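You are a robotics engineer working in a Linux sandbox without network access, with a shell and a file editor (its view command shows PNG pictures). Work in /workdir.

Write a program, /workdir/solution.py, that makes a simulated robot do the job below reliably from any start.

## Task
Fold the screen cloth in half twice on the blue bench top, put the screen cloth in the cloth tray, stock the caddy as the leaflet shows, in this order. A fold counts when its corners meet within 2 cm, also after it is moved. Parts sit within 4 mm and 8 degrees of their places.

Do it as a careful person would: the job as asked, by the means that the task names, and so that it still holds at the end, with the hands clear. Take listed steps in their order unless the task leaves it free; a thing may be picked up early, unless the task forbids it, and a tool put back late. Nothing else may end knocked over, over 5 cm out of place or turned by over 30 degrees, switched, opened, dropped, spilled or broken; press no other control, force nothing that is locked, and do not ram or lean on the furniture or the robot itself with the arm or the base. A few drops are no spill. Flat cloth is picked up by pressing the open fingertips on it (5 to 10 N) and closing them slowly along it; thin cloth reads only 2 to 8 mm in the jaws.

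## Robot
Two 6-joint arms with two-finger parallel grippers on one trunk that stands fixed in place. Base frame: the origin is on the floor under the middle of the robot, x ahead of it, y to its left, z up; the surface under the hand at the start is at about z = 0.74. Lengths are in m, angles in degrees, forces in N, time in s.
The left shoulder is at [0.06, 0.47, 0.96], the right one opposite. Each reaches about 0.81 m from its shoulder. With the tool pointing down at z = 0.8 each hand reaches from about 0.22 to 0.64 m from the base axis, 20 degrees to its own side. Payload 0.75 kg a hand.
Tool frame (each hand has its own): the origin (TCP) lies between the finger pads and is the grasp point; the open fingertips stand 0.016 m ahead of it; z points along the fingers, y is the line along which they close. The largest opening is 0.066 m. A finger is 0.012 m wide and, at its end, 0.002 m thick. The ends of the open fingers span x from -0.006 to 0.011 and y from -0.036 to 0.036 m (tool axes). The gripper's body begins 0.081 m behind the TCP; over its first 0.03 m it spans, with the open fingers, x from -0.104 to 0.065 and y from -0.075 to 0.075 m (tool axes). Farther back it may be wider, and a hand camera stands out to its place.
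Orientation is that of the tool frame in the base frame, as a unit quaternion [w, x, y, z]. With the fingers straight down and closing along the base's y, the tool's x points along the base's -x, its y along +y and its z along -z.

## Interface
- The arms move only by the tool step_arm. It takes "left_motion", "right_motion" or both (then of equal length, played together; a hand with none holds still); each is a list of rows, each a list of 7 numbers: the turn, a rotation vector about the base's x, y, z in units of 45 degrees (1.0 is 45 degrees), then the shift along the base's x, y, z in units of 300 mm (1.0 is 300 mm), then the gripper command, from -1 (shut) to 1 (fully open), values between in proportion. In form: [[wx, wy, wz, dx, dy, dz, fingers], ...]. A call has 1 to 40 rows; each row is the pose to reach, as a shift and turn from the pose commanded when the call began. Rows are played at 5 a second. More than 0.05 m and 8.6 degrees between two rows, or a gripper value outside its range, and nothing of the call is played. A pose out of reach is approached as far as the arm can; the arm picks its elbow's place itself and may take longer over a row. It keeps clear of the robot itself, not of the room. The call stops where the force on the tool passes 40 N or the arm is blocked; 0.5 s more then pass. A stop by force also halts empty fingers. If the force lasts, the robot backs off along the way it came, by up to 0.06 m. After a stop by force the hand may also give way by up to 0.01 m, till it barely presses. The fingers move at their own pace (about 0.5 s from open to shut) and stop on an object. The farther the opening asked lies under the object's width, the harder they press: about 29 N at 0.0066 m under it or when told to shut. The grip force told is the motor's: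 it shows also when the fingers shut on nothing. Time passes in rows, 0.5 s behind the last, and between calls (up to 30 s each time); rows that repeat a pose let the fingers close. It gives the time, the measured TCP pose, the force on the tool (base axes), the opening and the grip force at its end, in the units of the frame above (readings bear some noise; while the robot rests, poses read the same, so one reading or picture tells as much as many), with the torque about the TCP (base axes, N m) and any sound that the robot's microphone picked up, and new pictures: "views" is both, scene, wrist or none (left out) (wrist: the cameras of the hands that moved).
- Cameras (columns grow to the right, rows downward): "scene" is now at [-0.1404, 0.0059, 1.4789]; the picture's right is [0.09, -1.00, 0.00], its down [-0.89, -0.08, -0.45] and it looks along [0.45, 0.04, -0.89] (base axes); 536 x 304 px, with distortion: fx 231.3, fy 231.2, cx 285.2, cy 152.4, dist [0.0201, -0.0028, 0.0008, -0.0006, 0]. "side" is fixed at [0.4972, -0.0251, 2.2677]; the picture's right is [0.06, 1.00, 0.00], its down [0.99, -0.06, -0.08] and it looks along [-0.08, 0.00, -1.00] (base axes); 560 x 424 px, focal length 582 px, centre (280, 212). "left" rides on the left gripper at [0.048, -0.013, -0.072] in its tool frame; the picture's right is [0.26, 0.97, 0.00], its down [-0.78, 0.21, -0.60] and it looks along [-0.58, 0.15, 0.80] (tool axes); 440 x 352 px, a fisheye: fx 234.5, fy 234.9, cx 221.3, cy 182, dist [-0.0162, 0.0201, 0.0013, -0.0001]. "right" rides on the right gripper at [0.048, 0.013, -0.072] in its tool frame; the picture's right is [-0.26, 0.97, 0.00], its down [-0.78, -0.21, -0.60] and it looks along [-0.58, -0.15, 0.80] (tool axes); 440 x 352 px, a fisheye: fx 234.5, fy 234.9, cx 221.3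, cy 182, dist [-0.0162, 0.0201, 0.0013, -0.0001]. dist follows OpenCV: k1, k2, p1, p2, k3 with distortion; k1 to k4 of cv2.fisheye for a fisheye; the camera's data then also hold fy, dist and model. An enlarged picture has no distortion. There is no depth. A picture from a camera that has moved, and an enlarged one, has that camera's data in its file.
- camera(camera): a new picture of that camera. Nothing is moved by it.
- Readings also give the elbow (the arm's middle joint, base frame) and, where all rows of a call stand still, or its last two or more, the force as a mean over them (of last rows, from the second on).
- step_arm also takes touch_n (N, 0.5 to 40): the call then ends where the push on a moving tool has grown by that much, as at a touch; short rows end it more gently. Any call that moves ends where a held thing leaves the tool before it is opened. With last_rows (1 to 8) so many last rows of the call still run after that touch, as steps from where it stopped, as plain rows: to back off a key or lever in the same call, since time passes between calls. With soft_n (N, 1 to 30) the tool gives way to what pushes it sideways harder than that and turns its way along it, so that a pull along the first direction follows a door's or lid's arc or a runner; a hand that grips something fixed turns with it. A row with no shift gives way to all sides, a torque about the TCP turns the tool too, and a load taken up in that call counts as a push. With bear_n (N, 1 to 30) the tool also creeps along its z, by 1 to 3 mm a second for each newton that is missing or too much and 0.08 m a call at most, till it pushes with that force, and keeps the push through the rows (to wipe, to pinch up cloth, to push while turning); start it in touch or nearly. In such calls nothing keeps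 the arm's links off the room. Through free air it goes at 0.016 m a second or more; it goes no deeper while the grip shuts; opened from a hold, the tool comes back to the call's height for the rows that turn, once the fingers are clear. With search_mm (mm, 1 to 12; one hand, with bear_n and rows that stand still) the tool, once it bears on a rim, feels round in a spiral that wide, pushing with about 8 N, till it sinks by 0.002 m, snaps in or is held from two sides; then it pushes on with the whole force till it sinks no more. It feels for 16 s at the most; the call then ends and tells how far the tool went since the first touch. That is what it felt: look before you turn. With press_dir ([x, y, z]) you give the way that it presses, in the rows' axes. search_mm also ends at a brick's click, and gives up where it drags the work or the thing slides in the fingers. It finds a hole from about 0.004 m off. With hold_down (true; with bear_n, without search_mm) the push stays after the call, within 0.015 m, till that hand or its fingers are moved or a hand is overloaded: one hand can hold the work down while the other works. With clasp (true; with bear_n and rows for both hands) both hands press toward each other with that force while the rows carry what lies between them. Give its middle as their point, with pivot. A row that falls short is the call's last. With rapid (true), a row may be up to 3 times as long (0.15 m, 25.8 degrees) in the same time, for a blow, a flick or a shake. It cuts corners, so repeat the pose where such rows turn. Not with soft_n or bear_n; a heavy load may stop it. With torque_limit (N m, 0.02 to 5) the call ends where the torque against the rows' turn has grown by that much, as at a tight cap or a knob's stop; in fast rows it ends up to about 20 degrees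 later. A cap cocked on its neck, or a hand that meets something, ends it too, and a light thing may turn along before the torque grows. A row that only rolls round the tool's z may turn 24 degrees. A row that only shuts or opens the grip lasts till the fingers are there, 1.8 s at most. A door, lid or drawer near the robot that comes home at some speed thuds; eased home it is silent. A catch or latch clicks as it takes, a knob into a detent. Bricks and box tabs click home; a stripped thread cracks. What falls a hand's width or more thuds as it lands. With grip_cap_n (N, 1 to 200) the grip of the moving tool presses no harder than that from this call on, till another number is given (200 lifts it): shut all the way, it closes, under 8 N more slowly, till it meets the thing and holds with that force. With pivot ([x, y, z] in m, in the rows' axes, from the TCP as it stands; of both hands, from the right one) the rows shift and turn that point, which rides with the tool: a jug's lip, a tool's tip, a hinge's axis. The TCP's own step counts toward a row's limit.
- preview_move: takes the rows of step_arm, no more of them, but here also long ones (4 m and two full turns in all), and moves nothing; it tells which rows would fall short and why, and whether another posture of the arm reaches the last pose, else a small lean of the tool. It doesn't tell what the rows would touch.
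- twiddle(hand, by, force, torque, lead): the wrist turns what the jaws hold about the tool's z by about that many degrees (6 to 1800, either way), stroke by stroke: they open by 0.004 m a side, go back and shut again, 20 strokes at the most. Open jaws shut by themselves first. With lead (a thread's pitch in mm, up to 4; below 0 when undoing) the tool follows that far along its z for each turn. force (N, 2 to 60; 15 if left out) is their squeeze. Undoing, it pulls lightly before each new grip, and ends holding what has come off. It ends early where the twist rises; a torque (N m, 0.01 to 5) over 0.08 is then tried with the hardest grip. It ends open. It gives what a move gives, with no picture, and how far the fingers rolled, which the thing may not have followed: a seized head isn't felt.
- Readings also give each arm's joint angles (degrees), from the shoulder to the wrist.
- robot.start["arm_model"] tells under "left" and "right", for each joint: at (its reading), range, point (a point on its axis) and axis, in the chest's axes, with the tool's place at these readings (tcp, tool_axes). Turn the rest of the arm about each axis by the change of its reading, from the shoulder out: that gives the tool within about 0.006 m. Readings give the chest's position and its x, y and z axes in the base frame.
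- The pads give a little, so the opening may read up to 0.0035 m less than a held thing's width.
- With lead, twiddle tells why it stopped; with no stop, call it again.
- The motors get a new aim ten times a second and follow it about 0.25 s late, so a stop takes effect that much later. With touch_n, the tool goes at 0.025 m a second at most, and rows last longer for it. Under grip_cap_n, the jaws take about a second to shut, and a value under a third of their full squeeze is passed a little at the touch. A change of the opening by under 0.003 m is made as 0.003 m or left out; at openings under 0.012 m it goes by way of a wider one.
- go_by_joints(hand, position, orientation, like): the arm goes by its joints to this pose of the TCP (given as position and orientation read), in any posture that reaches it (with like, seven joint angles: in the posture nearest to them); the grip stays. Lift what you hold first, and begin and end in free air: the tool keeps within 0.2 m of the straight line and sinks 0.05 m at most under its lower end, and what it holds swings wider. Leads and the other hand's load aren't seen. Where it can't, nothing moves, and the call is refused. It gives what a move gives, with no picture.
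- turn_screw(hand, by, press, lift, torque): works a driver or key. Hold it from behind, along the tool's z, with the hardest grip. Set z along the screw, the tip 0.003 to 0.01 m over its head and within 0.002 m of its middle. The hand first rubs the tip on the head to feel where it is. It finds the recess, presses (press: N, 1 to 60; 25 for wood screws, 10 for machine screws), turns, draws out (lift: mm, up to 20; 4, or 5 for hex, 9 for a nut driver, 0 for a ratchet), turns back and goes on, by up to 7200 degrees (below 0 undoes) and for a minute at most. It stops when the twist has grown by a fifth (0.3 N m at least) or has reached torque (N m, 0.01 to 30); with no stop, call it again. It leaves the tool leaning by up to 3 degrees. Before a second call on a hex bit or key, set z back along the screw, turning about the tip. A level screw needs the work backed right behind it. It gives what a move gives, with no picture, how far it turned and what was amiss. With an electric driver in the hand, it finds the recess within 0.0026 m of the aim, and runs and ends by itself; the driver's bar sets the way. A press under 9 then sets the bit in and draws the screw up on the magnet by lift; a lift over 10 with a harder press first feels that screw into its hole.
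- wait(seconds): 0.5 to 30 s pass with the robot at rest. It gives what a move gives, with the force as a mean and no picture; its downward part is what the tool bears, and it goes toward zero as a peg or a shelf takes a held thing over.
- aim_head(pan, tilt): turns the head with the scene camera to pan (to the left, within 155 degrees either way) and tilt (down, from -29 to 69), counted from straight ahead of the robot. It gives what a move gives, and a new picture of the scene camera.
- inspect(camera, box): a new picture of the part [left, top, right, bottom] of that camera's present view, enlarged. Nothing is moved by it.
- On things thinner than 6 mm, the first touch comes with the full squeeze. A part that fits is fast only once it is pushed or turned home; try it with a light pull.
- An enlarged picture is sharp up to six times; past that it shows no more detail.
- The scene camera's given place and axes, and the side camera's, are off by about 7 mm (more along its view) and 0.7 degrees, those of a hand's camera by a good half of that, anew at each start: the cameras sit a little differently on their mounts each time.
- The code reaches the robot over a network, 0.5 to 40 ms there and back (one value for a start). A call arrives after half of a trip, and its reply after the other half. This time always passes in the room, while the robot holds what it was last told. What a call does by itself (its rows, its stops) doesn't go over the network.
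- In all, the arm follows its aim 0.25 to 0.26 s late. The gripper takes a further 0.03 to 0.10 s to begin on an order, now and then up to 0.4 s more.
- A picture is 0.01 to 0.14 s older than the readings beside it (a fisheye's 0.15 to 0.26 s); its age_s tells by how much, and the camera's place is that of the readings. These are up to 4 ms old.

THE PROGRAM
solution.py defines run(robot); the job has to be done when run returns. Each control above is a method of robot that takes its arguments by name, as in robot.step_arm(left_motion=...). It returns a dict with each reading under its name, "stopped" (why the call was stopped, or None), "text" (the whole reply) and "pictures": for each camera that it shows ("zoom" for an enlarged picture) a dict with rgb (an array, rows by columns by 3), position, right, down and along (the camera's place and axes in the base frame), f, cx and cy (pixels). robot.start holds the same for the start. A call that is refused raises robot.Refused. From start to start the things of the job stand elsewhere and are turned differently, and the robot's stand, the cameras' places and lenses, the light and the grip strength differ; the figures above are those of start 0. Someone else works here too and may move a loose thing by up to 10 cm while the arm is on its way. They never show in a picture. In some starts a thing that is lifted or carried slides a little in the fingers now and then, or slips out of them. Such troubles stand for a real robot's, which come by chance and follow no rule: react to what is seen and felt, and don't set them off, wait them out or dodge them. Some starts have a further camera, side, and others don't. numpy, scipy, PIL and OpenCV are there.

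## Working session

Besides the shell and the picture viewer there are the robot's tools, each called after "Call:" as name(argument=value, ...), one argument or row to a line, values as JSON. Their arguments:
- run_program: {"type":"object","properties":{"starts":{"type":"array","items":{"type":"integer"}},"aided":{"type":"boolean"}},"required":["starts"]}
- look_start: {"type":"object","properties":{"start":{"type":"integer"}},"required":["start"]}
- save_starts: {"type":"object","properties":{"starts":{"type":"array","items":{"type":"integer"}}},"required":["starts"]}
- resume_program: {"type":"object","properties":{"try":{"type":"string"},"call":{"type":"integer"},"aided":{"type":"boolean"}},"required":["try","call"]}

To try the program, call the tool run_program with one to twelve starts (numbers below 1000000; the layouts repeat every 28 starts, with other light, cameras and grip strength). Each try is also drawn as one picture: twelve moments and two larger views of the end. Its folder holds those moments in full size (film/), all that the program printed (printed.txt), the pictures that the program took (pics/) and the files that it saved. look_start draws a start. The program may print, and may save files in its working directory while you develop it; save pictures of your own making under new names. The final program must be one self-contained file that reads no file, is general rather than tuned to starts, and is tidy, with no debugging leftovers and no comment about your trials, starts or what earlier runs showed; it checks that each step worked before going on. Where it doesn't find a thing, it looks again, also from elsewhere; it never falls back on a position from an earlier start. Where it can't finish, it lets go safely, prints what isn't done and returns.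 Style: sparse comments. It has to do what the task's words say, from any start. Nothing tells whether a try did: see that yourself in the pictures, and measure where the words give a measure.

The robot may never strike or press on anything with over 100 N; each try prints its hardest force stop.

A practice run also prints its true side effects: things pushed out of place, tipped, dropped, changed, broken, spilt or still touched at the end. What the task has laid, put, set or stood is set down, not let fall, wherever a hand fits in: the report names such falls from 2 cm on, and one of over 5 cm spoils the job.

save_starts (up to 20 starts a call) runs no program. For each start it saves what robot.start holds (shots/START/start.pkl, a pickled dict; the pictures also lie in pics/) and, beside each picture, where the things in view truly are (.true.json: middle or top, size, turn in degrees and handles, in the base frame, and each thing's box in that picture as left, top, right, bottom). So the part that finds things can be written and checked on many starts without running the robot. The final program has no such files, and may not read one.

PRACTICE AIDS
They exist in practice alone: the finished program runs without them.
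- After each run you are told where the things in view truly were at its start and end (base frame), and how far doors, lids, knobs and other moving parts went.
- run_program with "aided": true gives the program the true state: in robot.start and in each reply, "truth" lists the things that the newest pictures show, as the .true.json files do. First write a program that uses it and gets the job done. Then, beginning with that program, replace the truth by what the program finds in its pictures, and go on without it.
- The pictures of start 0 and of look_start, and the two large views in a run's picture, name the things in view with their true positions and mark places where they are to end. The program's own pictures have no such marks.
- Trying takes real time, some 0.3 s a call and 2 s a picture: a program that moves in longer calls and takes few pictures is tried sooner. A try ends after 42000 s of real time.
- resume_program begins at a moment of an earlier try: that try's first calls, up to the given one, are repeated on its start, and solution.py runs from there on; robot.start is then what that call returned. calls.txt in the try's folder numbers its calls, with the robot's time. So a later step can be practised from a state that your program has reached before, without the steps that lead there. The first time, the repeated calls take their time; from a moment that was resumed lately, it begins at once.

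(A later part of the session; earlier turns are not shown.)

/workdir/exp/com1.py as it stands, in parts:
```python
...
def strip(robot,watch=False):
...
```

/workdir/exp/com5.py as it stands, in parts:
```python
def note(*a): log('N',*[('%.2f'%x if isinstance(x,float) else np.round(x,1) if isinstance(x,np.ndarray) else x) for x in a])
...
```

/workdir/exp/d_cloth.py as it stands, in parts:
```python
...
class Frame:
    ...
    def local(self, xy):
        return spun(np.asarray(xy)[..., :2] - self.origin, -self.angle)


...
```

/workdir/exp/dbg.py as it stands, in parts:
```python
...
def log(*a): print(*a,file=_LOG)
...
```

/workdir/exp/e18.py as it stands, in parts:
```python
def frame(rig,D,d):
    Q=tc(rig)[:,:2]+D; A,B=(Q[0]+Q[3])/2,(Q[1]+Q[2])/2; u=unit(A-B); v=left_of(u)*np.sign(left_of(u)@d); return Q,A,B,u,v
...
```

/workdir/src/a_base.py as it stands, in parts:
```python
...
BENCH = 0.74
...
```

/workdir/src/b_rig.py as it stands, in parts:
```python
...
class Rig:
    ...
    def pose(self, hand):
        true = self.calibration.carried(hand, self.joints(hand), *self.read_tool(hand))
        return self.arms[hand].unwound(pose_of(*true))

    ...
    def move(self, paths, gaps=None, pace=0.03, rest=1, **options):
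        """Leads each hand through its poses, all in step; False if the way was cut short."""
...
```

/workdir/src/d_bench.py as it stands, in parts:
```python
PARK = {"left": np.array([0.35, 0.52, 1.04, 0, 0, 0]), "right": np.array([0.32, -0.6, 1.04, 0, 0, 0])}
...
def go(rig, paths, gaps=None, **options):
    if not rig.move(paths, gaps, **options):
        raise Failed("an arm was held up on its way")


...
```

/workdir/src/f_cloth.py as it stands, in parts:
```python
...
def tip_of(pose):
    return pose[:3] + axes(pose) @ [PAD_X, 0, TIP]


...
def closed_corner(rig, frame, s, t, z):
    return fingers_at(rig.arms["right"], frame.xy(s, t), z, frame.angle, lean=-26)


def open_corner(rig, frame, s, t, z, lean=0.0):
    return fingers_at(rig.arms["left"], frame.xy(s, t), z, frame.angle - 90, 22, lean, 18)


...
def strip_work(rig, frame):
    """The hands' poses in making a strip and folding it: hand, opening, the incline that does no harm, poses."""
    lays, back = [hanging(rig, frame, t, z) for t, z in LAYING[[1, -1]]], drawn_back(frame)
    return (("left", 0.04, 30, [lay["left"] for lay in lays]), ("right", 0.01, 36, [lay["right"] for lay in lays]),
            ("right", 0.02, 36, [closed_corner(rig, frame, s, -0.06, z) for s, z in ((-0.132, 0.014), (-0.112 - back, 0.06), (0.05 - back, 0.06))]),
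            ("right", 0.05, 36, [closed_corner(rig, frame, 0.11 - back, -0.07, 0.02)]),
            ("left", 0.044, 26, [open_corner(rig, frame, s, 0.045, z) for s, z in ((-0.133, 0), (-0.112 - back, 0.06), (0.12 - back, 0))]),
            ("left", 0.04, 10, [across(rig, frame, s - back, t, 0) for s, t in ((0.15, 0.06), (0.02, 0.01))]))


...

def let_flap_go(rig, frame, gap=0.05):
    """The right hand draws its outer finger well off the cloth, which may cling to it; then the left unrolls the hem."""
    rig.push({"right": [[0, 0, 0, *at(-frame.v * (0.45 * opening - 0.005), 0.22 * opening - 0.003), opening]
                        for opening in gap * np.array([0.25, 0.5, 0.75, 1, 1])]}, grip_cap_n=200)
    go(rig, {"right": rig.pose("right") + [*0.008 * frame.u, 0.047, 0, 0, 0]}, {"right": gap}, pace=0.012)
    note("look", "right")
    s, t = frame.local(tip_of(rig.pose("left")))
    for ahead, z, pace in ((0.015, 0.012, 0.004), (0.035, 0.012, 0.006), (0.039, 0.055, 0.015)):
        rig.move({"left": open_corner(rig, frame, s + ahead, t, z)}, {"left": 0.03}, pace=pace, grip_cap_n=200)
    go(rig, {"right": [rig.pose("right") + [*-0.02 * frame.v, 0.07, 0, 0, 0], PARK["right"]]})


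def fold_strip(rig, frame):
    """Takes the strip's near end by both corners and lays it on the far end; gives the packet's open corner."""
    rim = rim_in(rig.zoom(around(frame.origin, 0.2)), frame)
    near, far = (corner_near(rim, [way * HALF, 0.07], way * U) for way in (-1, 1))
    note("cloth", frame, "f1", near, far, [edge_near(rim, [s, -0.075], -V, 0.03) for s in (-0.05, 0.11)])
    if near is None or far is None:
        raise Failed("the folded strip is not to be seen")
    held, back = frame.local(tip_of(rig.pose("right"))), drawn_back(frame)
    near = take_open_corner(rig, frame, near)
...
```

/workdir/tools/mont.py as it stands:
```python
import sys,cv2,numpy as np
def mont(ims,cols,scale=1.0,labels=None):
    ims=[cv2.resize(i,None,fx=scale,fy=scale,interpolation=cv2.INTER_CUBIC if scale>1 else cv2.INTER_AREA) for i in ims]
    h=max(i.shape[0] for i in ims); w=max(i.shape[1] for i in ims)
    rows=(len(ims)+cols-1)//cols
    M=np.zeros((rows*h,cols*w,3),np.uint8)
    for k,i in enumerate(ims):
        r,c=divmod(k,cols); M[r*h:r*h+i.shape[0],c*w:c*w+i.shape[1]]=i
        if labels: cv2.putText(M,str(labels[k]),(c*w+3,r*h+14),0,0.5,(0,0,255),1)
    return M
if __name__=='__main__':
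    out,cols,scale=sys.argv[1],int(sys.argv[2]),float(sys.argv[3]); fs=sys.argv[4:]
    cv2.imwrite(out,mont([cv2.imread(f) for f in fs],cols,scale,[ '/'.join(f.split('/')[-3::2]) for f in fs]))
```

Call:
run_program(
  starts=[426,427,428,429,430,431,432,433,434,435,436,437],
  aided=true,
)

```text
start 426: the program ran to its end; ended at 290 s after 199 calls; force stops 0; side effects: none; picture: runs/207_start426/film.png
truly, at the start (base frame, m): screen cloth middle [0.444, 0.119, 0.741], its own corners [[0.29, 0.264, 0.741], [0.299, -0.034, 0.741], [0.597, -0.02, 0.742], [0.587, 0.268, 0.741]], 100% lying open; blue bench top top [0.585, 0.075, 0.74], turned -90.0 degrees; cloth tray inside top [0.435, 0.41, 0.744], turned -90.0 degrees; cleaning caddy middle [0.524, -0.254, 0.754], turned -99.0 degrees; solvent bottle middle [0.371, -0.22, 0.793], turned -8.0 degrees; screen spray middle [0.424, -0.088, 0.794], turned -69.0 degrees; finger cot tube middle [0.331, -0.1, 0.775], turned 79.0 degrees; air blower middle [0.31, -0.399, 0.794], turned 13.0 degrees; swab tube middle [0.398, -0.156, 0.783], turned -130.0 degrees; lens brush middle [0.26, -0.294, 0.78], turned 160.0 degrees; inspection torch middle [0.283, -0.069, 0.782], turned -93.0 degrees; sticker tub middle [0.288, -0.167, 0.769], turned 164.0 degrees; leaflet middle [0.778, -0.099, 0.873], turned -98.0 degrees
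truly, at the end (base frame, m): screen cloth middle [0.432, 0.429, 0.748], its own corners [[0.52, 0.382, 0.747], [0.517, 0.376, 0.75], [0.516, 0.382, 0.753], [0.517, 0.385, 0.745]], 26% lying open; blue bench top top [0.585, 0.075, 0.74], turned -90.0 degrees; cloth tray inside top [0.435, 0.41, 0.744], turned -90.0 degrees; cleaning caddy middle [0.524, -0.254, 0.754], turned -99.0 degrees; solvent bottle middle [0.371, -0.22, 0.793], turned -8.0 degrees; screen spray middle [0.362, -0.319, 0.794], turned -89.0 degrees; finger cot tube middle [0.331, -0.1, 0.775], turned 79.0 degrees; air blower middle [0.31, -0.399, 0.794], turned 13.0 degrees; swab tube middle [0.398, -0.156, 0.783], turned -130.0 degrees; lens brush middle [0.26, -0.294, 0.78], turned 160.0 degrees; inspection torch middle [0.283, -0.069, 0.782], turned -93.0 degrees; sticker tub middle [0.288, -0.167, 0.769], turned 164.0 degrees; cloth tray middle [0.435, 0.41, 0.752], turned -90.0 degrees; red lead middle [0.392, -0.865, 0.742]; red power plug middle [0.54, -0.83, 0.745], turned -90.0 degrees
Stopped: end. Not done: x.

start 427: the program ran to its end; ended at 224 s after 150 calls; force stops 0; side effects: none; picture: runs/207_start427/film.png
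truly, at the start (base frame, m): screen cloth middle [0.418, 0.014, 0.741], its own corners [[0.25, 0.142, 0.741], [0.289, -0.153, 0.741], [0.584, -0.109, 0.742], [0.545, 0.177, 0.741]], 100% lying open; blue bench top top [0.535, -0.025, 0.74], turned -90.0 degrees; cloth tray inside top [0.385, 0.31, 0.744], turned -90.0 degrees; cleaning caddy middle [0.491, -0.402, 0.754], turned -100.0 degrees; solvent bottle middle [0.251, -0.336, 0.793], turned -157.0 degrees; screen spray middle [0.341, -0.402, 0.794], turned 72.0 degrees; finger cot tube middle [0.331, -0.223, 0.775], turned -139.0 degrees; air blower middle [0.351, -0.326, 0.794], turned -103.0 degrees; swab tube middle [0.206, -0.4, 0.783], turned 161.0 degrees; lens brush middle [0.498, -0.223, 0.78], turned -71.0 degrees; inspection torch middle [0.243, -0.488, 0.782], turned -122.0 degrees; sticker tub middle [0.27, -0.187, 0.769], turned 3.0 degrees; cloth tray middle [0.385, 0.31, 0.752], turned -90.0 degrees; leaflet middle [0.755, -0.314, 0.873], turned -88.0 degrees
truly, at the end (base frame, m): screen cloth middle [0.383, 0.334, 0.748], its own corners [[0.452, 0.268, 0.746], [0.459, 0.266, 0.748], [0.456, 0.267, 0.751], [0.449, 0.269, 0.745]], 26% lying open; blue bench top top [0.535, -0.025, 0.74], turned -90.0 degrees; cloth tray inside top [0.385, 0.31, 0.744], turned -90.0 degrees; cleaning caddy middle [0.491, -0.402, 0.754], turned -100.0 degrees; solvent bottle middle [0.251, -0.336, 0.793], turned -157.0 degrees; screen spray middle [0.341, -0.402, 0.794], turned 72.0 degrees; finger cot tube middle [0.331, -0.223, 0.775], turned -139.0 degrees; air blower middle [0.351, -0.326, 0.794], turned -103.0 degrees; swab tube middle [0.206, -0.4, 0.783], turned 161.0 degrees; lens brush middle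 [0.498, -0.223, 0.78], turned -71.0 degrees; inspection torch middle [0.243, -0.488, 0.782], turned -122.0 degrees; sticker tub middle [0.27, -0.187, 0.769], turned 3.0 degrees; cloth tray middle [0.385, 0.31, 0.752], turned -90.0 degrees
Stopped: end. Not done: x.

start 428: the program ran to its end; ended at 254 s after 162 calls; force stops 0; side effects: none; picture: runs/207_start428/film.png
truly, at the start (base frame, m): screen cloth middle [0.482, 0.098, 0.741], its own corners [[0.336, 0.251, 0.741], [0.329, -0.047, 0.741], [0.627, -0.049, 0.742], [0.632, 0.239, 0.741]], 99% lying open; blue bench top top [0.585, 0.075, 0.74], turned -90.0 degrees; cloth tray inside top [0.435, 0.41, 0.744], turned -90.0 degrees; cleaning caddy middle [0.576, -0.251, 0.754], turned -91.0 degrees; solvent bottle middle [0.423, -0.086, 0.793], turned 175.0 degrees; screen spray middle [0.421, -0.44, 0.794], turned -120.0 degrees; finger cot tube middle [0.366, -0.113, 0.775], turned -19.0 degrees; air blower middle [0.34, -0.398, 0.794], turned -88.0 degrees; swab tube middle [0.439, -0.245, 0.783], turned -105.0 degrees; lens brush middle [0.369, -0.183, 0.78], turned 39.0 degrees; inspection torch middle [0.273, -0.37, 0.782], turned 85.0 degrees; sticker tub middle [0.299, -0.183, 0.769], turned -180.0 degrees
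truly, at the end (base frame, m): screen cloth middle [0.43, 0.427, 0.748], its own corners [[0.506, 0.362, 0.746], [0.505, 0.357, 0.757], [0.504, 0.372, 0.76], [0.5, 0.364, 0.745]], 27% lying open; blue bench top top [0.585, 0.075, 0.74], turned -90.0 degrees; cloth tray inside top [0.435, 0.41, 0.744], turned -90.0 degrees; cleaning caddy middle [0.576, -0.251, 0.754], turned -91.0 degrees; solvent bottle middle [0.343, -0.262, 0.793], turned 165.0 degrees; screen spray middle [0.421, -0.44, 0.794], turned -120.0 degrees; finger cot tube middle [0.366, -0.113, 0.775], turned -19.0 degrees; air blower middle [0.34, -0.398, 0.794], turned -88.0 degrees; swab tube middle [0.439, -0.245, 0.783], turned -105.0 degrees; lens brush middle [0.369, -0.183, 0.78], turned 39.0 degrees; inspection torch middle [0.273, -0.37, 0.782], turned 85.0 degrees; sticker tub middle [0.299, -0.183, 0.769], turned -180.0 degrees; cloth tray middle [0.435, 0.41, 0.752], turned -90.0 degrees; red lead middle [0.392, -0.865, 0.742]; red power plug middle [0.54, -0.83, 0.745], turned -90.0 degrees
Stopped: end. Not done: x.

start 429: the program ran to its end; ended at 228 s after 157 calls; force stops 0; side effects: none; picture: runs/207_start429/film.png
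truly, at the start (base frame, m): screen cloth middle [0.484, 0.059, 0.741], its own corners [[0.342, 0.216, 0.741], [0.327, -0.082, 0.741], [0.625, -0.092, 0.742], [0.638, 0.196, 0.741]], 100% lying open; blue bench top top [0.585, 0.025, 0.74], turned -90.0 degrees; cloth tray inside top [0.435, 0.36, 0.744], turned -90.0 degrees; cleaning caddy middle [0.507, -0.409, 0.754], turned -89.0 degrees; solvent bottle middle [0.352, -0.357, 0.793], turned -1.0 degrees; screen spray middle [0.339, -0.222, 0.794], turned 50.0 degrees; finger cot tube middle [0.291, -0.343, 0.775], turned -10.0 degrees; air blower middle [0.602, -0.226, 0.794], turned 103.0 degrees; swab tube middle [0.274, -0.485, 0.783], turned -42.0 degrees; lens brush middle [0.284, -0.113, 0.78], turned 97.0 degrees; inspection torch middle [0.351, -0.512, 0.782], turned 6.0 degrees; sticker tub middle [0.36, -0.142, 0.769], turned -89.0 degrees; cloth tray middle [0.435, 0.36, 0.752], turned -90.0 degrees
truly, at the end (base frame, m): screen cloth middle [0.432, 0.373, 0.748], its own corners [[0.506, 0.306, 0.746], [0.503, 0.301, 0.756], [0.506, 0.316, 0.761], [0.502, 0.307, 0.745]], 26% lying open; blue bench top top [0.585, 0.025, 0.74], turned -90.0 degrees; cloth tray inside top [0.435, 0.36, 0.744], turned -90.0 degrees; cleaning caddy middle [0.507, -0.409, 0.754], turned -89.0 degrees; solvent bottle middle [0.352, -0.357, 0.793], turned -1.0 degrees; screen spray middle [0.339, -0.222, 0.794], turned 50.0 degrees; finger cot tube middle [0.291, -0.343, 0.775], turned -10.0 degrees; air blower middle [0.602, -0.226, 0.794], turned 103.0 degrees; swab tube middle [0.274, -0.485, 0.783], turned -42.0 degrees; lens brush middle [0.284, -0.113, 0.78], turned 97.0 degrees; inspection torch middle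 [0.351, -0.512, 0.782], turned 6.0 degrees; sticker tub middle [0.36, -0.142, 0.769], turned -89.0 degrees; cloth tray middle [0.435, 0.36, 0.752], turned -90.0 degrees; red lead middle [0.392, -0.915, 0.742]
Stopped: end. Not done: x.

start 430: the program ran to its end; ended at 223 s after 149 calls; force stops 0; side effects: none; picture: runs/207_start430/film.png
truly, at the start (base frame, m): screen cloth middle [0.427, 0.119, 0.741], its own corners [[0.254, 0.241, 0.741], [0.304, -0.053, 0.741], [0.598, 0.002, 0.742], [0.548, 0.286, 0.741]], 100% lying open; blue bench top top [0.585, 0.075, 0.74], turned -90.0 degrees; cloth tray inside top [0.435, 0.41, 0.744], turned -90.0 degrees; cleaning caddy middle [0.546, -0.3, 0.754], turned 111.0 degrees; solvent bottle middle [0.306, -0.212, 0.793], turned 126.0 degrees; screen spray middle [0.442, -0.128, 0.794], turned 157.0 degrees; finger cot tube middle [0.386, -0.201, 0.775], turned 99.0 degrees; air blower middle [0.305, -0.398, 0.794], turned 1.0 degrees; swab tube middle [0.361, -0.3, 0.783], turned -80.0 degrees; lens brush middle [0.324, -0.114, 0.78], turned -101.0 degrees; inspection torch middle [0.319, -0.469, 0.782], turned -78.0 degrees; sticker tub middle [0.269, -0.044, 0.769], turned -130.0 degrees
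truly, at the end (base frame, m): screen cloth middle [0.427, 0.435, 0.748], its own corners [[0.501, 0.366, 0.747], [0.498, 0.365, 0.755], [0.496, 0.37, 0.76], [0.497, 0.37, 0.745]], 26% lying open; blue bench top top [0.585, 0.075, 0.74], turned -90.0 degrees; cloth tray inside top [0.435, 0.41, 0.744], turned -90.0 degrees; cleaning caddy middle [0.546, -0.3, 0.754], turned 111.0 degrees; solvent bottle middle [0.306, -0.212, 0.793], turned 126.0 degrees; screen spray middle [0.442, -0.128, 0.794], turned 157.0 degrees; finger cot tube middle [0.386, -0.201, 0.775], turned 99.0 degrees; air blower middle [0.305, -0.398, 0.794], turned 1.0 degrees; swab tube middle [0.361, -0.3, 0.783], turned -80.0 degrees; lens brush middle [0.324, -0.114, 0.78], turned -101.0 degrees; inspection torch middle [0.319, -0.469, 0.782], turned -78.0 degrees; sticker tub middle [0.269, -0.044, 0.769], turned -130.0 degrees; cloth tray middle [0.435, 0.41, 0.752], turned -90.0 degrees; red lead middle [0.392, -0.865, 0.742]; red power plug middle [0.54, -0.83, 0.745], turned -90.0 degrees
Stopped: end. Not done: x.

start 431: the program ran to its end; ended at 262 s after 186 calls; force stops 0; side effects: none; picture: runs/207_start431/film.png
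truly, at the start (base frame, m): screen cloth middle [0.395, 0.195, 0.741], its own corners [[0.235, 0.333, 0.741], [0.256, 0.036, 0.741], [0.554, 0.062, 0.742], [0.531, 0.35, 0.741]], 100% lying open; blue bench top top [0.535, 0.175, 0.74], turned -90.0 degrees; cloth tray inside top [0.385, 0.51, 0.744], turned -90.0 degrees; cleaning caddy middle [0.422, -0.049, 0.754], turned -177.0 degrees; solvent bottle middle [0.464, -0.297, 0.793], turned -41.0 degrees; screen spray middle [0.249, -0.109, 0.794], turned -102.0 degrees; finger cot tube middle [0.285, -0.393, 0.775], turned -169.0 degrees; air blower middle [0.25, -0.183, 0.794], turned -151.0 degrees; swab tube middle [0.261, -0.28, 0.783], turned -174.0 degrees; lens brush middle [0.224, -0.006, 0.78], turned 94.0 degrees; inspection torch middle [0.389, -0.315, 0.782], turned -103.0 degrees; sticker tub middle [0.361, -0.199, 0.769], turned 160.0 degrees; cloth tray middle [0.385, 0.51, 0.752], turned -90.0 degrees; leaflet middle [0.702, -0.071, 0.873], turned -94.0 degrees; pack of surface wipes middle [0.805, 0.375, 0.766], turned -93.0 degrees
truly, at the end (base frame, m): screen cloth middle [0.375, 0.529, 0.748], its own corners [[0.46, 0.48, 0.746], [0.462, 0.477, 0.754], [0.463, 0.493, 0.749], [0.451, 0.479, 0.745]], 26% lying open; blue bench top top [0.535, 0.175, 0.74], turned -90.0 degrees; cloth tray inside top [0.385, 0.51, 0.744], turned -90.0 degrees; cleaning caddy middle [0.422, -0.049, 0.754], turned -177.0 degrees; solvent bottle middle [0.464, -0.297, 0.793], turned -41.0 degrees; screen spray middle [0.249, -0.109, 0.794], turned -102.0 degrees; finger cot tube middle [0.285, -0.393, 0.775], turned -169.0 degrees; air blower middle [0.25, -0.183, 0.794], turned -151.0 degrees; swab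 tube middle [0.261, -0.28, 0.783], turned -174.0 degrees; lens brush middle [0.224, -0.006, 0.78], turned 94.0 degrees; inspection torch middle [0.389, -0.315, 0.782], turned -103.0 degrees; sticker tub middle [0.361, -0.199, 0.769], turned 160.0 degrees; cloth tray middle [0.385, 0.51, 0.752], turned -90.0 degrees; red lead middle [0.342, -0.765, 0.742]; red power plug middle [0.49, -0.73, 0.745], turned -90.0 degrees; red usb plug middle [0.488, -0.8, 0.744], turned -90.0 degrees
Stopped: end. Not done: x.

start 432: the program ran to its end; ended at 277 s after 169 calls; force stops 0; side effects: none; picture: runs/207_start432/film.png
truly, at the start (base frame, m): screen cloth middle [0.349, 0.152, 0.741], its own corners [[0.192, 0.293, 0.741], [0.207, -0.004, 0.741], [0.505, 0.016, 0.742], [0.488, 0.304, 0.741]], 100% lying open; blue bench top top [0.535, 0.125, 0.74], turned -90.0 degrees; cloth tray inside top [0.385, 0.46, 0.744], turned -90.0 degrees; cleaning caddy middle [0.508, -0.132, 0.754], turned -95.0 degrees; solvent bottle middle [0.233, -0.319, 0.793], turned -108.0 degrees; screen spray middle [0.429, -0.371, 0.794], turned -19.0 degrees; finger cot tube middle [0.327, -0.307, 0.775], turned -68.0 degrees; air blower middle [0.236, -0.238, 0.794], turned 32.0 degrees; swab tube middle [0.372, -0.219, 0.783], turned -176.0 degrees; lens brush middle [0.336, -0.16, 0.78], turned -105.0 degrees; inspection torch middle [0.222, -0.15, 0.782], turned -155.0 degrees; sticker tub middle [0.344, -0.044, 0.769], turned -70.0 degrees; cloth tray middle [0.385, 0.46, 0.752], turned -90.0 degrees; leaflet middle [0.711, -0.136, 0.873], turned -91.0 degrees
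truly, at the end (base frame, m): screen cloth middle [0.375, 0.486, 0.748], its own corners [[0.454, 0.422, 0.747], [0.445, 0.419, 0.756], [0.447, 0.424, 0.759], [0.448, 0.425, 0.745]], 25% lying open; blue bench top top [0.535, 0.125, 0.74], turned -90.0 degrees; cloth tray inside top [0.385, 0.46, 0.744], turned -90.0 degrees; cleaning caddy middle [0.508, -0.132, 0.754], turned -95.0 degrees; solvent bottle middle [0.233, -0.319, 0.793], turned -108.0 degrees; screen spray middle [0.429, -0.371, 0.794], turned -19.0 degrees; finger cot tube middle [0.327, -0.307, 0.775], turned -68.0 degrees; air blower middle [0.236, -0.238, 0.794], turned 32.0 degrees; swab tube middle [0.372, -0.219, 0.783], turned -176.0 degrees; lens brush middle [0.336, -0.16, 0.78], turned -105.0 degrees; inspection torch middle [0.222, -0.15, 0.782], turned -155.0 degrees; sticker tub middle [0.507, -0.323, 0.769], turned -108.0 degrees; cloth tray middle [0.385, 0.46, 0.752], turned -90.0 degrees; red lead middle [0.342, -0.815, 0.742]; red power plug middle [0.49, -0.78, 0.745], turned -90.0 degrees; red usb plug middle [0.488, -0.85, 0.744], turned -90.0 degrees
Stopped: end. Not done: x.

start 433: the program ran to its end; ended at 291 s after 217 calls; force stops 0; side effects: none; picture: runs/207_start433/film.png
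truly, at the start (base frame, m): screen cloth middle [0.431, 0.151, 0.741], its own corners [[0.252, 0.264, 0.741], [0.317, -0.027, 0.741], [0.608, 0.043, 0.742], [0.543, 0.324, 0.741]], 100% lying open; blue bench top top [0.535, 0.125, 0.74], turned -90.0 degrees; cloth tray inside top [0.385, 0.46, 0.744], turned -90.0 degrees; cleaning caddy middle [0.472, -0.172, 0.754], turned -92.0 degrees; solvent bottle middle [0.342, -0.077, 0.793], turned -86.0 degrees; screen spray middle [0.337, -0.431, 0.794], turned -49.0 degrees; finger cot tube middle [0.345, -0.168, 0.775], turned -21.0 degrees; air blower middle [0.256, -0.334, 0.794], turned 72.0 degrees; swab tube middle [0.23, -0.096, 0.783], turned 22.0 degrees; lens brush middle [0.288, -0.23, 0.78], turned -86.0 degrees; inspection torch middle [0.328, -0.281, 0.782], turned 94.0 degrees; sticker tub middle [0.421, -0.399, 0.769], turned 11.0 degrees
truly, at the end (base frame, m): screen cloth middle [0.376, 0.488, 0.748], its own corners [[0.456, 0.44, 0.747], [0.473, 0.449, 0.747], [0.468, 0.449, 0.75], [0.454, 0.443, 0.745]], 27% lying open; blue bench top top [0.535, 0.125, 0.74], turned -90.0 degrees; cloth tray inside top [0.385, 0.46, 0.744], turned -90.0 degrees; cleaning caddy middle [0.472, -0.172, 0.754], turned -92.0 degrees; solvent bottle middle [0.342, -0.077, 0.793], turned -86.0 degrees; screen spray middle [0.337, -0.431, 0.794], turned -49.0 degrees; finger cot tube middle [0.345, -0.168, 0.775], turned -21.0 degrees; air blower middle [0.256, -0.334, 0.794], turned 72.0 degrees; swab tube middle [0.23, -0.096, 0.783], turned 22.0 degrees; lens brush middle [0.288, -0.23, 0.78], turned -86.0 degrees; inspection torch middle [0.328, -0.281, 0.782], turned 94.0 degrees; sticker tub middle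 [0.421, -0.399, 0.769], turned 11.0 degrees; cloth tray middle [0.385, 0.46, 0.752], turned -90.0 degrees; red lead middle [0.342, -0.815, 0.742]; red power plug middle [0.49, -0.78, 0.745], turned -90.0 degrees; red usb plug middle [0.488, -0.85, 0.744], turned -90.0 degrees
Stopped: end. Not done: x.

start 434: the program ran to its end; ended at 272 s after 175 calls; force stops 0; side effects: none; picture: runs/207_start434/film.png
truly, at the start (base frame, m): screen cloth middle [0.368, 0.153, 0.741], its own corners [[0.193, 0.272, 0.741], [0.248, -0.021, 0.741], [0.541, 0.039, 0.742], [0.486, 0.322, 0.741]], 100% lying open; blue bench top top [0.535, 0.125, 0.74], turned -90.0 degrees; cloth tray inside top [0.385, 0.46, 0.744], turned -90.0 degrees; cleaning caddy middle [0.511, -0.208, 0.754], turned -101.0 degrees; solvent bottle middle [0.384, -0.248, 0.793], turned -149.0 degrees; screen spray middle [0.277, -0.182, 0.794], turned -45.0 degrees; finger cot tube middle [0.344, -0.182, 0.775], turned 98.0 degrees; air blower middle [0.362, -0.045, 0.794], turned 105.0 degrees; swab tube middle [0.209, -0.012, 0.783], turned 150.0 degrees; lens brush middle [0.224, -0.096, 0.78], turned -2.0 degrees; inspection torch middle [0.318, -0.275, 0.782], turned 176.0 degrees; sticker tub middle [0.383, -0.396, 0.769], turned -143.0 degrees; leaflet middle [0.724, -0.099, 0.873], turned -86.0 degrees; cloth tray middle [0.385, 0.46, 0.752], turned -90.0 degrees
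truly, at the end (base frame, m): screen cloth middle [0.379, 0.486, 0.748], its own corners [[0.448, 0.417, 0.747], [0.456, 0.418, 0.746], [0.456, 0.423, 0.748], [0.446, 0.42, 0.745]], 27% lying open; blue bench top top [0.535, 0.125, 0.74], turned -90.0 degrees; cloth tray inside top [0.385, 0.46, 0.744], turned -90.0 degrees; cleaning caddy middle [0.511, -0.208, 0.754], turned -101.0 degrees; solvent bottle middle [0.384, -0.248, 0.793], turned -149.0 degrees; screen spray middle [0.277, -0.182, 0.794], turned -45.0 degrees; finger cot tube middle [0.344, -0.182, 0.775], turned 98.0 degrees; air blower middle [0.274, -0.353, 0.794], turned 78.0 degrees; swab tube middle [0.209, -0.012, 0.783], turned 150.0 degrees; lens brush middle [0.224, -0.096, 0.78], turned -2.0 degrees; inspection torch middle [0.318, -0.275, 0.782], turned 176.0 degrees; sticker tub middle [0.383, -0.396, 0.769], turned -143.0 degrees; cloth tray middle [0.385, 0.46, 0.752], turned -90.0 degrees; red lead middle [0.342, -0.815, 0.742]; red power plug middle [0.49, -0.78, 0.745], turned -90.0 degrees; red usb plug middle [0.488, -0.85, 0.744], turned -90.0 degrees
Stopped: end. Not done: x.

start 435: the program ran to its end; ended at 224 s after 149 calls; force stops 0; side effects: none; picture: runs/207_start435/film.png
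truly, at the start (base frame, m): screen cloth middle [0.467, 0.057, 0.741], its own corners [[0.309, 0.198, 0.741], [0.325, -0.1, 0.741], [0.623, -0.079, 0.742], [0.606, 0.209, 0.741]], 100% lying open; blue bench top top [0.585, 0.025, 0.74], turned -90.0 degrees; cloth tray inside top [0.435, 0.36, 0.744], turned -90.0 degrees; cleaning caddy middle [0.585, -0.282, 0.754], turned -89.0 degrees; solvent bottle middle [0.546, -0.467, 0.793], turned 120.0 degrees; screen spray middle [0.347, -0.14, 0.794], turned -118.0 degrees; finger cot tube middle [0.433, -0.196, 0.775], turned -109.0 degrees; air blower middle [0.339, -0.456, 0.794], turned -77.0 degrees; swab tube middle [0.383, -0.323, 0.783], turned 75.0 degrees; lens brush middle [0.282, -0.282, 0.78], turned -89.0 degrees; inspection torch middle [0.331, -0.317, 0.782], turned 164.0 degrees; sticker tub middle [0.282, -0.205, 0.769], turned 43.0 degrees; cloth tray middle [0.435, 0.36, 0.752], turned -90.0 degrees
truly, at the end (base frame, m): screen cloth middle [0.425, 0.385, 0.748], its own corners [[0.502, 0.319, 0.746], [0.497, 0.315, 0.748], [0.495, 0.323, 0.76], [0.497, 0.322, 0.745]], 26% lying open; blue bench top top [0.585, 0.025, 0.74], turned -90.0 degrees; cloth tray inside top [0.435, 0.36, 0.744], turned -90.0 degrees; cleaning caddy middle [0.585, -0.282, 0.754], turned -89.0 degrees; solvent bottle middle [0.546, -0.467, 0.793], turned 120.0 degrees; screen spray middle [0.347, -0.14, 0.794], turned -118.0 degrees; finger cot tube middle [0.433, -0.196, 0.775], turned -109.0 degrees; air blower middle [0.339, -0.456, 0.794], turned -77.0 degrees; swab tube middle [0.383, -0.323, 0.783], turned 75.0 degrees; lens brush middle [0.282, -0.282, 0.78], turned -89.0 degrees; inspection torch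 middle [0.331, -0.317, 0.782], turned 164.0 degrees; sticker tub middle [0.282, -0.205, 0.769], turned 43.0 degrees; cloth tray middle [0.435, 0.36, 0.752], turned -90.0 degrees; red lead middle [0.392, -0.915, 0.742]
Stopped: end. Not done: x.

start 436: the program ran to its end; ended at 219 s after 147 calls; force stops 0; side effects: none; picture: runs/207_start436/film.png
truly, at the start (base frame, m): screen cloth middle [0.413, 0.089, 0.741], its own corners [[0.252, 0.225, 0.741], [0.276, -0.071, 0.741], [0.573, -0.042, 0.742], [0.548, 0.245, 0.741]], 100% lying open; blue bench top top [0.585, 0.075, 0.74], turned -90.0 degrees; cloth tray inside top [0.435, 0.41, 0.744], turned -90.0 degrees; cleaning caddy middle [0.533, -0.369, 0.754], turned 97.0 degrees; solvent bottle middle [0.293, -0.338, 0.793], turned -163.0 degrees; screen spray middle [0.26, -0.239, 0.794], turned -27.0 degrees; finger cot tube middle [0.279, -0.181, 0.775], turned -73.0 degrees; air blower middle [0.379, -0.098, 0.794], turned 19.0 degrees; swab tube middle [0.403, -0.449, 0.783], turned -125.0 degrees; lens brush middle [0.349, -0.46, 0.78], turned -29.0 degrees; inspection torch middle [0.447, -0.131, 0.782], turned 4.0 degrees; sticker tub middle [0.381, -0.336, 0.769], turned -53.0 degrees
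truly, at the end (base frame, m): screen cloth middle [0.432, 0.421, 0.748], its own corners [[0.507, 0.354, 0.747], [0.503, 0.351, 0.757], [0.507, 0.363, 0.757], [0.502, 0.357, 0.745]], 26% lying open; blue bench top top [0.585, 0.075, 0.74], turned -90.0 degrees; cloth tray inside top [0.435, 0.41, 0.744], turned -90.0 degrees; cleaning caddy middle [0.533, -0.369, 0.754], turned 97.0 degrees; solvent bottle middle [0.293, -0.338, 0.793], turned -163.0 degrees; screen spray middle [0.26, -0.239, 0.794], turned -27.0 degrees; finger cot tube middle [0.279, -0.181, 0.775], turned -73.0 degrees; air blower middle [0.379, -0.098, 0.794], turned 19.0 degrees; swab tube middle [0.403, -0.449, 0.783], turned -125.0 degrees; lens brush middle [0.349, -0.46, 0.78], turned -29.0 degrees; inspection torch middle [0.447, -0.131, 0.782], turned 4.0 degrees; sticker tub middle [0.381, -0.336, 0.769], turned -53.0 degrees; cloth tray middle [0.435, 0.41, 0.752], turned -90.0 degrees; red lead middle [0.392, -0.865, 0.742]; red power plug middle [0.54, -0.83, 0.745], turned -90.0 degrees
Stopped: end. Not done: x.

start 437: the program ran to its end; ended at 256 s after 182 calls; force stops 0; side effects: none; picture: runs/207_start437/film.png
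truly, at the start (base frame, m): screen cloth middle [0.397, 0.068, 0.741], its own corners [[0.251, 0.221, 0.741], [0.243, -0.077, 0.741], [0.542, -0.08, 0.742], [0.548, 0.209, 0.741]], 100% lying open; blue bench top top [0.535, 0.025, 0.74], turned -90.0 degrees; cloth tray inside top [0.385, 0.36, 0.744], turned -90.0 degrees; cleaning caddy middle [0.518, -0.411, 0.754], turned -89.0 degrees; solvent bottle middle [0.387, -0.519, 0.793], turned 156.0 degrees; screen spray middle [0.293, -0.296, 0.794], turned 68.0 degrees; finger cot tube middle [0.39, -0.396, 0.775], turned -9.0 degrees; air blower middle [0.233, -0.199, 0.794], turned 111.0 degrees; swab tube middle [0.442, -0.143, 0.783], turned 63.0 degrees; lens brush middle [0.293, -0.406, 0.78], turned -78.0 degrees; inspection torch middle [0.352, -0.225, 0.782], turned -46.0 degrees; sticker tub middle [0.233, -0.339, 0.769], turned -1.0 degrees; cloth tray middle [0.385, 0.36, 0.752], turned -90.0 degrees
truly, at the end (base frame, m): screen cloth middle [0.378, 0.383, 0.748], its own corners [[0.46, 0.331, 0.746], [0.463, 0.327, 0.751], [0.462, 0.332, 0.752], [0.455, 0.332, 0.745]], 26% lying open; blue bench top top [0.535, 0.025, 0.74], turned -90.0 degrees; cloth tray inside top [0.385, 0.36, 0.744], turned -90.0 degrees; cleaning caddy middle [0.518, -0.411, 0.754], turned -89.0 degrees; solvent bottle middle [0.387, -0.519, 0.793], turned 156.0 degrees; screen spray middle [0.293, -0.296, 0.794], turned 68.0 degrees; finger cot tube middle [0.39, -0.396, 0.775], turned -9.0 degrees; air blower middle [0.233, -0.199, 0.794], turned 111.0 degrees; swab tube middle [0.442, -0.143, 0.783], turned 63.0 degrees; lens brush middle [0.293, -0.406, 0.78], turned -78.0 degrees; inspection torch middle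 [0.352, -0.225, 0.782], turned -46.0 degrees; sticker tub middle [0.233, -0.339, 0.769], turned -1.0 degrees; cloth tray middle [0.385, 0.36, 0.752], turned -90.0 degrees; red lead middle [0.342, -0.915, 0.742]; red power plug middle [0.49, -0.88, 0.745], turned -90.0 degrees
Stopped: end. Not done: x.
```

```bash
cd /workdir; cat > tools/tab2.py <<'E'
"""per start: take gaps, held c2u, then every 'seen' state (B=bench, T=tray)"""
import sys,glob,re
for r in sys.argv[1:]:
  for d in sorted(glob.glob(f'/workdir/runs/{r}_*')):
    out=d[-3:]; w='B'
    for l in open(d+'/log.txt'):
        P=re.findall(r'\(([^)]*)\)',l)
        if l.startswith('N lifted'): out+=' g'+l.split()[3]
        if l.startswith('C held'): out+=' h'+P[2].split()[0]
        if l.startswith('C down'): w='T'; out+=' | d'+l.split()[-1]
        if l.startswith('C seen'): out+=' %s[%s] %s'%(w,', '.join([' '.join(P[0].split()[:2])]+P[1:3]),re.search(r'max (\d+)',l)[1])
        if l.startswith(('FAIL','MOVED')) and 'end' not in l: out+=' '+l.strip()
    print(out)
E
python3 tools/tab2.py 207; grep -E '^C (seen|first|drawn|pinched|slid|tap)' runs/207_start433/log.txt | cut -c1-140
```

```text
426 g6.8 h-31 B[3 5, 9 -2 9, 1 -5 14] 16 | d10.3 T[4 3, 8 -3 9, -8 -1 15] 18 T[3 3, 9 -0 5, 3 -1 8] 10
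427 g3.0 h-28 B[1 4, 15 6 1, 10 -1 6] 16 | d4.6 T[1 3, 3 10 3, 2 7 6] 11
428 g4.3 h-30 B[-1 10, 9 9 12, 4 1 15] 18 | d9.9 T[2 6, 7 5 12, -8 4 15] 17
429 g4.8 h-34 B[-2 6, 8 4 10, -1 1 16] 16 | d10.2 T[1 4, 6 1 11, -9 4 16] 19
430 g7.2 h-30 B[2 8, 4 5 10, -0 -1 14] 16 | d3.9 T[4 4, 5 1 10, 0 -1 15] 15
431 g4.6 h-31 B[-2 12, 5 12 12, -6 9 15] 18 | d9.7 T[0 10, 3 10 12, -13 10 15] 22 T[-1 9, 2 11 9, -14 12 4] 19
432 g4.8 h-32 B[1 9, 7 -0 11, 2 -4 14] 17 | d3.6 T[3 6, 6 -3 11, 1 -1 14] 14
433 g7.5 h-31 B[5 2, 4 19 7, -2 16 15] 22 | d10.4 T[3 3, -2 19 7, -16 20 13] 29 T[3 3, -4 19 7, -16 19 9] 26 T[3 2, -6 19 2, -6 14 5] 20
434 g2.2 h-27 B[6 1, 12 8 2, 5 4 4] 14 | d4.0 T[3 2, 2 10 1, -3 10 3] 11
435 g2.9 h-31 B[2 9, 9 3 3, 2 -5 15] 20 | d3.8 T[3 5, 7 -0 3, -1 -2 15] 16
436 g4.3 h-29 B[2 7, 9 2 11, 5 -0 13] 15 | d9.9 T[3 5, 6 1 12, -6 5 12] 14
437 g4.1 h-32 B[-0 8, 7 6 11, 2 4 14] 15 | d10.1 T[2 6, 5 5 11, -10 8 14] 19 T[1 5, 5 8 6, 0 7 7] 11
C tap #98 (5 2 2) (4 19 6) (-3 16 16) max 23 top 17 c3 (129 53 0) 
C first #102 (5 2 2) (4 19 6) (-3 16 16) max 23 top 17 c3 (129 53 0) [132.5  73.5] [-6.5 -5.3]
C tap #108 (5 2 2) (4 19 7) (-2 16 15) max 22 top 17 c3 (129 53 0) 
C seen #112 (5 2 2) (4 19 7) (-2 16 15) max 22 top 17 c3 (129 53 0) [132.7  73.5] [-6.3 -4.3] 2.0 5.0
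C first #134 (3 2 2) (-1 19 8) (-16 19 15) max 29 top 20 c3 (76 62 4) [80.3 80.3] [-19.3  -1.5]
C tap #141 (3 3 2) (-2 19 7) (-16 20 13) max 29 top 20 c3 (76 62 4) 
C seen #145 (3 3 2) (-2 19 7) (-16 20 13) max 29 top 20 c3 (76 62 4) [80.3 81.3] [-18.8  -1.3] 1.2 18.0
C pinched #152 (3 3 2) (-3 19 6) (-15 19 8) max 25 top 22 c3 (52 64 4) 0.0
C slid #154 (3 3 2) (-3 19 6) (-15 19 8) max 25 top 22 c3 (52 64 4) [ -0.9 -20. ]
C slid #157 (3 3 2) (-3 19 6) (-15 19 8) max 25 top 22 c3 (52 64 4) [ -0.9 -20.1]
C slid #160 (3 3 2) (-3 19 6) (-15 19 8) max 25 top 22 c3 (52 64 4) [ -0.9 -19.8]
C drawn #167 (3 3 2) (-3 19 6) (-15 19 8) max 25 top 22 c3 (52 64 4) [59.5 83.5] [-17.5   1. ]
C tap #174 (3 3 2) (-4 19 7) (-16 19 9) max 26 top 22 c3 (53 64 4) 
C seen #178 (3 3 2) (-4 19 7) (-16 19 9) max 26 top 22 c3 (53 64 4) [58.  83.5] [-18.  -2.] 1.2 17.2
C pinched #186 (3 3 2) (-6 18 5) (-28 11 26) max 40 top 40 c3 (37 70 4) 2.1
C slid #188 (3 3 2) (-6 18 5) (-28 11 26) max 40 top 40 c3 (37 70 4) [  0.1 -11.1]
C slid #191 (3 2 2) (-6 18 5) (-23 11 24) max 35 top 38 c3 (37 71 4) [  0.1 -10.1]
C slid #194 (2 2 2) (-6 18 5) (-22 10 23) max 33 top 36 c3 (38 71 4) [ 0.1 -9.9]
C drawn #201 (3 2 2) (-6 18 3) (-10 12 10) max 19 top 33 c3 (38 71 4) [43. 90.] [-12.8  -7.8]
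C tap #207 (3 2 2) (-6 19 2) (-6 14 5) max 20 top 33 c3 (39 70 4) 
C seen #211 (3 2 2) (-6 19 2) (-6 14 5) max 20 top 33 c3 (39 70 4) [43.3 90.8] [-7.3 -5.8] 1.2 7.0
```

```bash
cd /workdir && grep -E '^(C (f1|take|far|held|f2)|N (near|plan))' runs/207_start433/log.txt | cut -c1-140; for d in runs/207_*; do echo ${d: -3} $(grep -E '^C far' $d/log.txt | cut -d' ' -f4-) $(grep -E '^N near' $d/log.txt | cut -d' ' -f4-) $(grep -E '^C held' $d/log.txt | cut -d' ' -f4- | sed 's/max.*c3//'); done
```

```text
N plan #34 [407.  111.6] -2.8 17.0 []
C f1 #59 (4 5 1) (3 4 2) c3,c2 (145 62) (-154 64) [-153.    68.7] [150.5  68.9] [nan 4.2]
N near #62 [-152.6   66.9]
C f1 #69 (2 6 1) (-2 3 13) c3,c2 (145 62) (-125 62) 12.2
C take #76 (2 6 1) (-1 4 15) c3,c2 (126 68) (-132 63) 7.5 27.2
C far #79 (2 6 1) (-1 4 15) c3,c2 (126 68) (17 64) [135.3  68.9] [130.7  73.8]
C held #82 (2 6 1) (-31 2 24) (-31 -2 9) max 40 top 35 c3 (126 68 0) [-32.4 -16.8]
C f2 #90 (4 1 2) (1 17 13) (-10 13 21) max 26 top 22 c3 (129 54 0) 
426 (2 5 2) (-0 5 19) c3,c2 (61 78) (-44 57) [75.8 64.3] [68.4 80.7] [-149.9 66.7] (2 5 1) (-32 -2 26) (-31 -8 8) (62 78 1) [-33.4 -16.6]
427 (1 6 1) (2 2 30) c3,c2 (131 68) (30 64) [141.6 66.9] [133.7 73.4] [-147.9 69.1] (1 5 1) (-26 3 41) (-28 0 11) (131 68 1) [-31.5 -16.8]
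428 (-1 11 -1) (0 8 4) c3,c2 (127 68) (20 61) [136.3 70.6] [130. 78.8] [-153. 67.1] (0 10 -1) (-30 7 13) (-30 -2 9) (127 68 1) [-32.1 -16.7]
429 (-3 9 2) (-0 1 6) c3,c2 (130 67) (28 63) [140.5 64.3] [130.8 75.2] [-146.1 68.4] (-2 8 6) (-35 5 18) (-34 4 12) (130 67 0) [-33.3 -16.2]
430 (1 8 1) (-1 4 16) c3,c2 (71 78) (-33 56) [82.2 62.8] [77. 84.3] [-147.4 68.3] (2 8 1) (-31 1 23) (-30 -3 8) (71 78 1) [-32.8 -15.8]
431 (-2 12 -1) (-0 3 4) c3,c2 (86 83) (-13 62) [103.4 65.9] [89.8 93.8] [-147.7 68.1] (-1 12 -1) (-31 7 15) (-31 3 12) (86 83 1) [-33.1 -16.3]
432 (0 10 1) (-0 4 5) c3,c2 (90 78) (-17 56) [104.9 65.2] [95.5 83.7] [-150. 67.5] (1 10 1) (-32 -1 14) (-32 -5 9) (90 78 1) [-33.6 -16.4]
433 (2 6 1) (-1 4 15) c3,c2 (126 68) (17 64) [135.3 68.9] [130.7 73.8] [-152.6 66.9] (2 6 1) (-31 2 24) (-31 -2 9) (126 68 0) [-32.4 -16.8]
434 (5 5 2) (1 12 23) c3,c2 (101 72) (-5 53) [108.7 65.9] [108.7 75.8] [-150.7 66.1] (5 5 2) (-26 -0 35) (-27 -12 11) (101 72 0) [-34.1 -16.3]
435 (0 10 0) (1 7 30) c3,c2 (119 71) (8 61) [128.6 71.4] [123.6 76.7] [-154.8 65.7] (0 10 -1) (-29 0 38) (-31 -9 8) (119 71 1) [-33.1 -17.3]
436 (1 7 1) (-1 5 3) c3,c2 (102 73) (-1 57) [115.6 65.5] [108. 79.4] [-147.2 67.8] (2 7 1) (-29 -2 12) (-29 -7 9) (102 73 1) [-32.8 -17.9]
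437 (-1 9 0) (-0 1 7) c3,c2 (123 77) (19 67) [137.8 71.3] [125.4 82.6] [-149.9 67.5] (-0 8 1) (-32 -2 16) (-32 -2 10) (123 77 1) [-33.1 -18.2]
```

```bash
cd /workdir/runs; ls 207_start433/s_08* 207_start433/s_09*; python3 ../tools/mont.py ../v/a.png 4 0.9 207_start433/s_083z.png 207_start433/s_086r.png 207_start433/s_091z.png 207_start436/s_*r.png 2>/dev/null; python3 ../tools/mont.py ../v/a.png 3 0.9 207_start433/s_083z.png 207_start433/s_086r.png 207_start433/s_091z.png; for d in 207_*; do echo ${d: -3} $(grep -E '^C (held|f2)' $d/log.txt | sed 's/.*c3//; s/\[.*//'); done
```

```text
207_start433/s_080z.png
207_start433/s_083z.png
207_start433/s_086r.png
207_start433/s_091z.png
207_start433/s_099z.png
426 (62 78 1) (62 78 0)
427 (131 68 1) (131 67 0)
428 (127 68 1) (127 67 0)
429 (130 67 0) (130 67 0)
430 (71 78 1) (72 77 0)
431 (86 83 1) (87 83 0)
432 (90 78 1) (91 77 0)
433 (126 68 0) (129 54 0)
434 (101 72 0) (102 66 0)
435 (119 71 1) (119 71 0)
436 (102 73 1) (102 73 0)
437 (123 77 1) (123 77 0)
```

View /workdir/v/a.png

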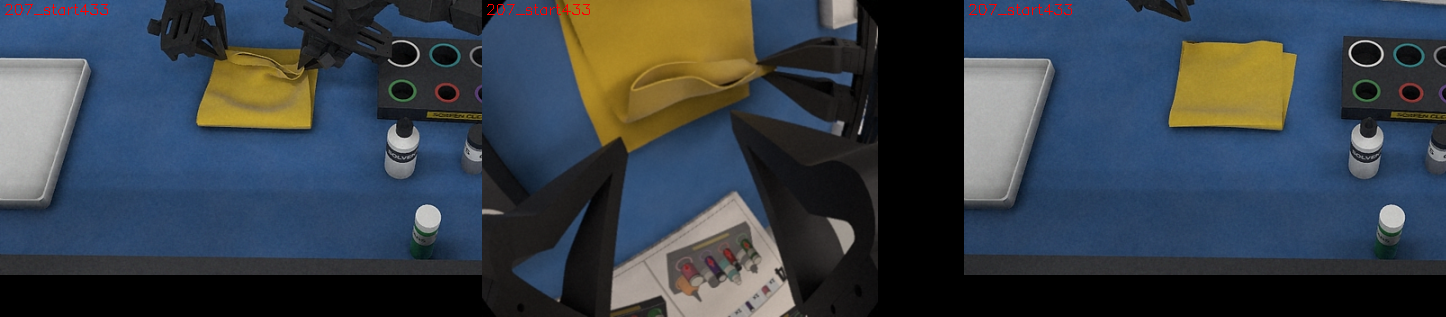

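```bash
cd /workdir && python3 - <<'E'
p='src/f_cloth.py'; s=open(p).read()
a=s.index('def let_flap_go'); b=s.index('def fold_strip')
s=s[:a]+'''def let_flap_go(rig, frame):
    """The right hand draws its outer finger well off the cloth, which may cling to it; then the left unrolls the hem."""
    s, t = frame.local(tip_of(rig.pose("right")))
    go(rig, {"right": closed_corner(rig, frame, s, t, 0.028)}, {"right": 0.01}, pace=0.006, grip_cap_n=200)
    go(rig, {"right": closed_corner(rig, frame, s, t - 0.014, 0.029)}, {"right": 0.05}, pace=0.006)
    note("wide", (tip_of(rig.pose("right"))[2] - BENCH) * 1000)
    go(rig, {"right": closed_corner(rig, frame, s + 0.008, t - 0.016, 0.065)}, pace=0.012)
    note("look", "right")
    s, t = frame.local(tip_of(rig.pose("left")))
    for ahead, z, pace in ((0.015, 0.012, 0.004), (0.035, 0.012, 0.006), (0.039, 0.055, 0.015)):
        rig.move({"left": open_corner(rig, frame, s + ahead, t, z)}, {"left": 0.03}, pace=pace, grip_cap_n=200)
    go(rig, {"right": [rig.pose("right") + [*-0.02 * frame.v, 0.07, 0, 0, 0], PARK["right"]]})


'''+s[b:]
s=s.replace("closed_corner(rig, frame, 0.11 - back, -0.07, 0.02)","closed_corner(rig, frame, 0.11 - back, -0.07, 0.028)")
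open(p,'w').write(s)
E
grep -h STOP runs/207_*/log.txt runs/198_*/log.txt | sed 's/call [0-9]*//; s/row [0-9]*//' | sort | uniq -c
```

```text
      3 STOP  stopped in  (left hand): the held thing left the tool; the commanded pose is now the measured one
      3 STOP  stopped in  (right hand): the held thing left the tool; the commanded pose is now the measured one
```

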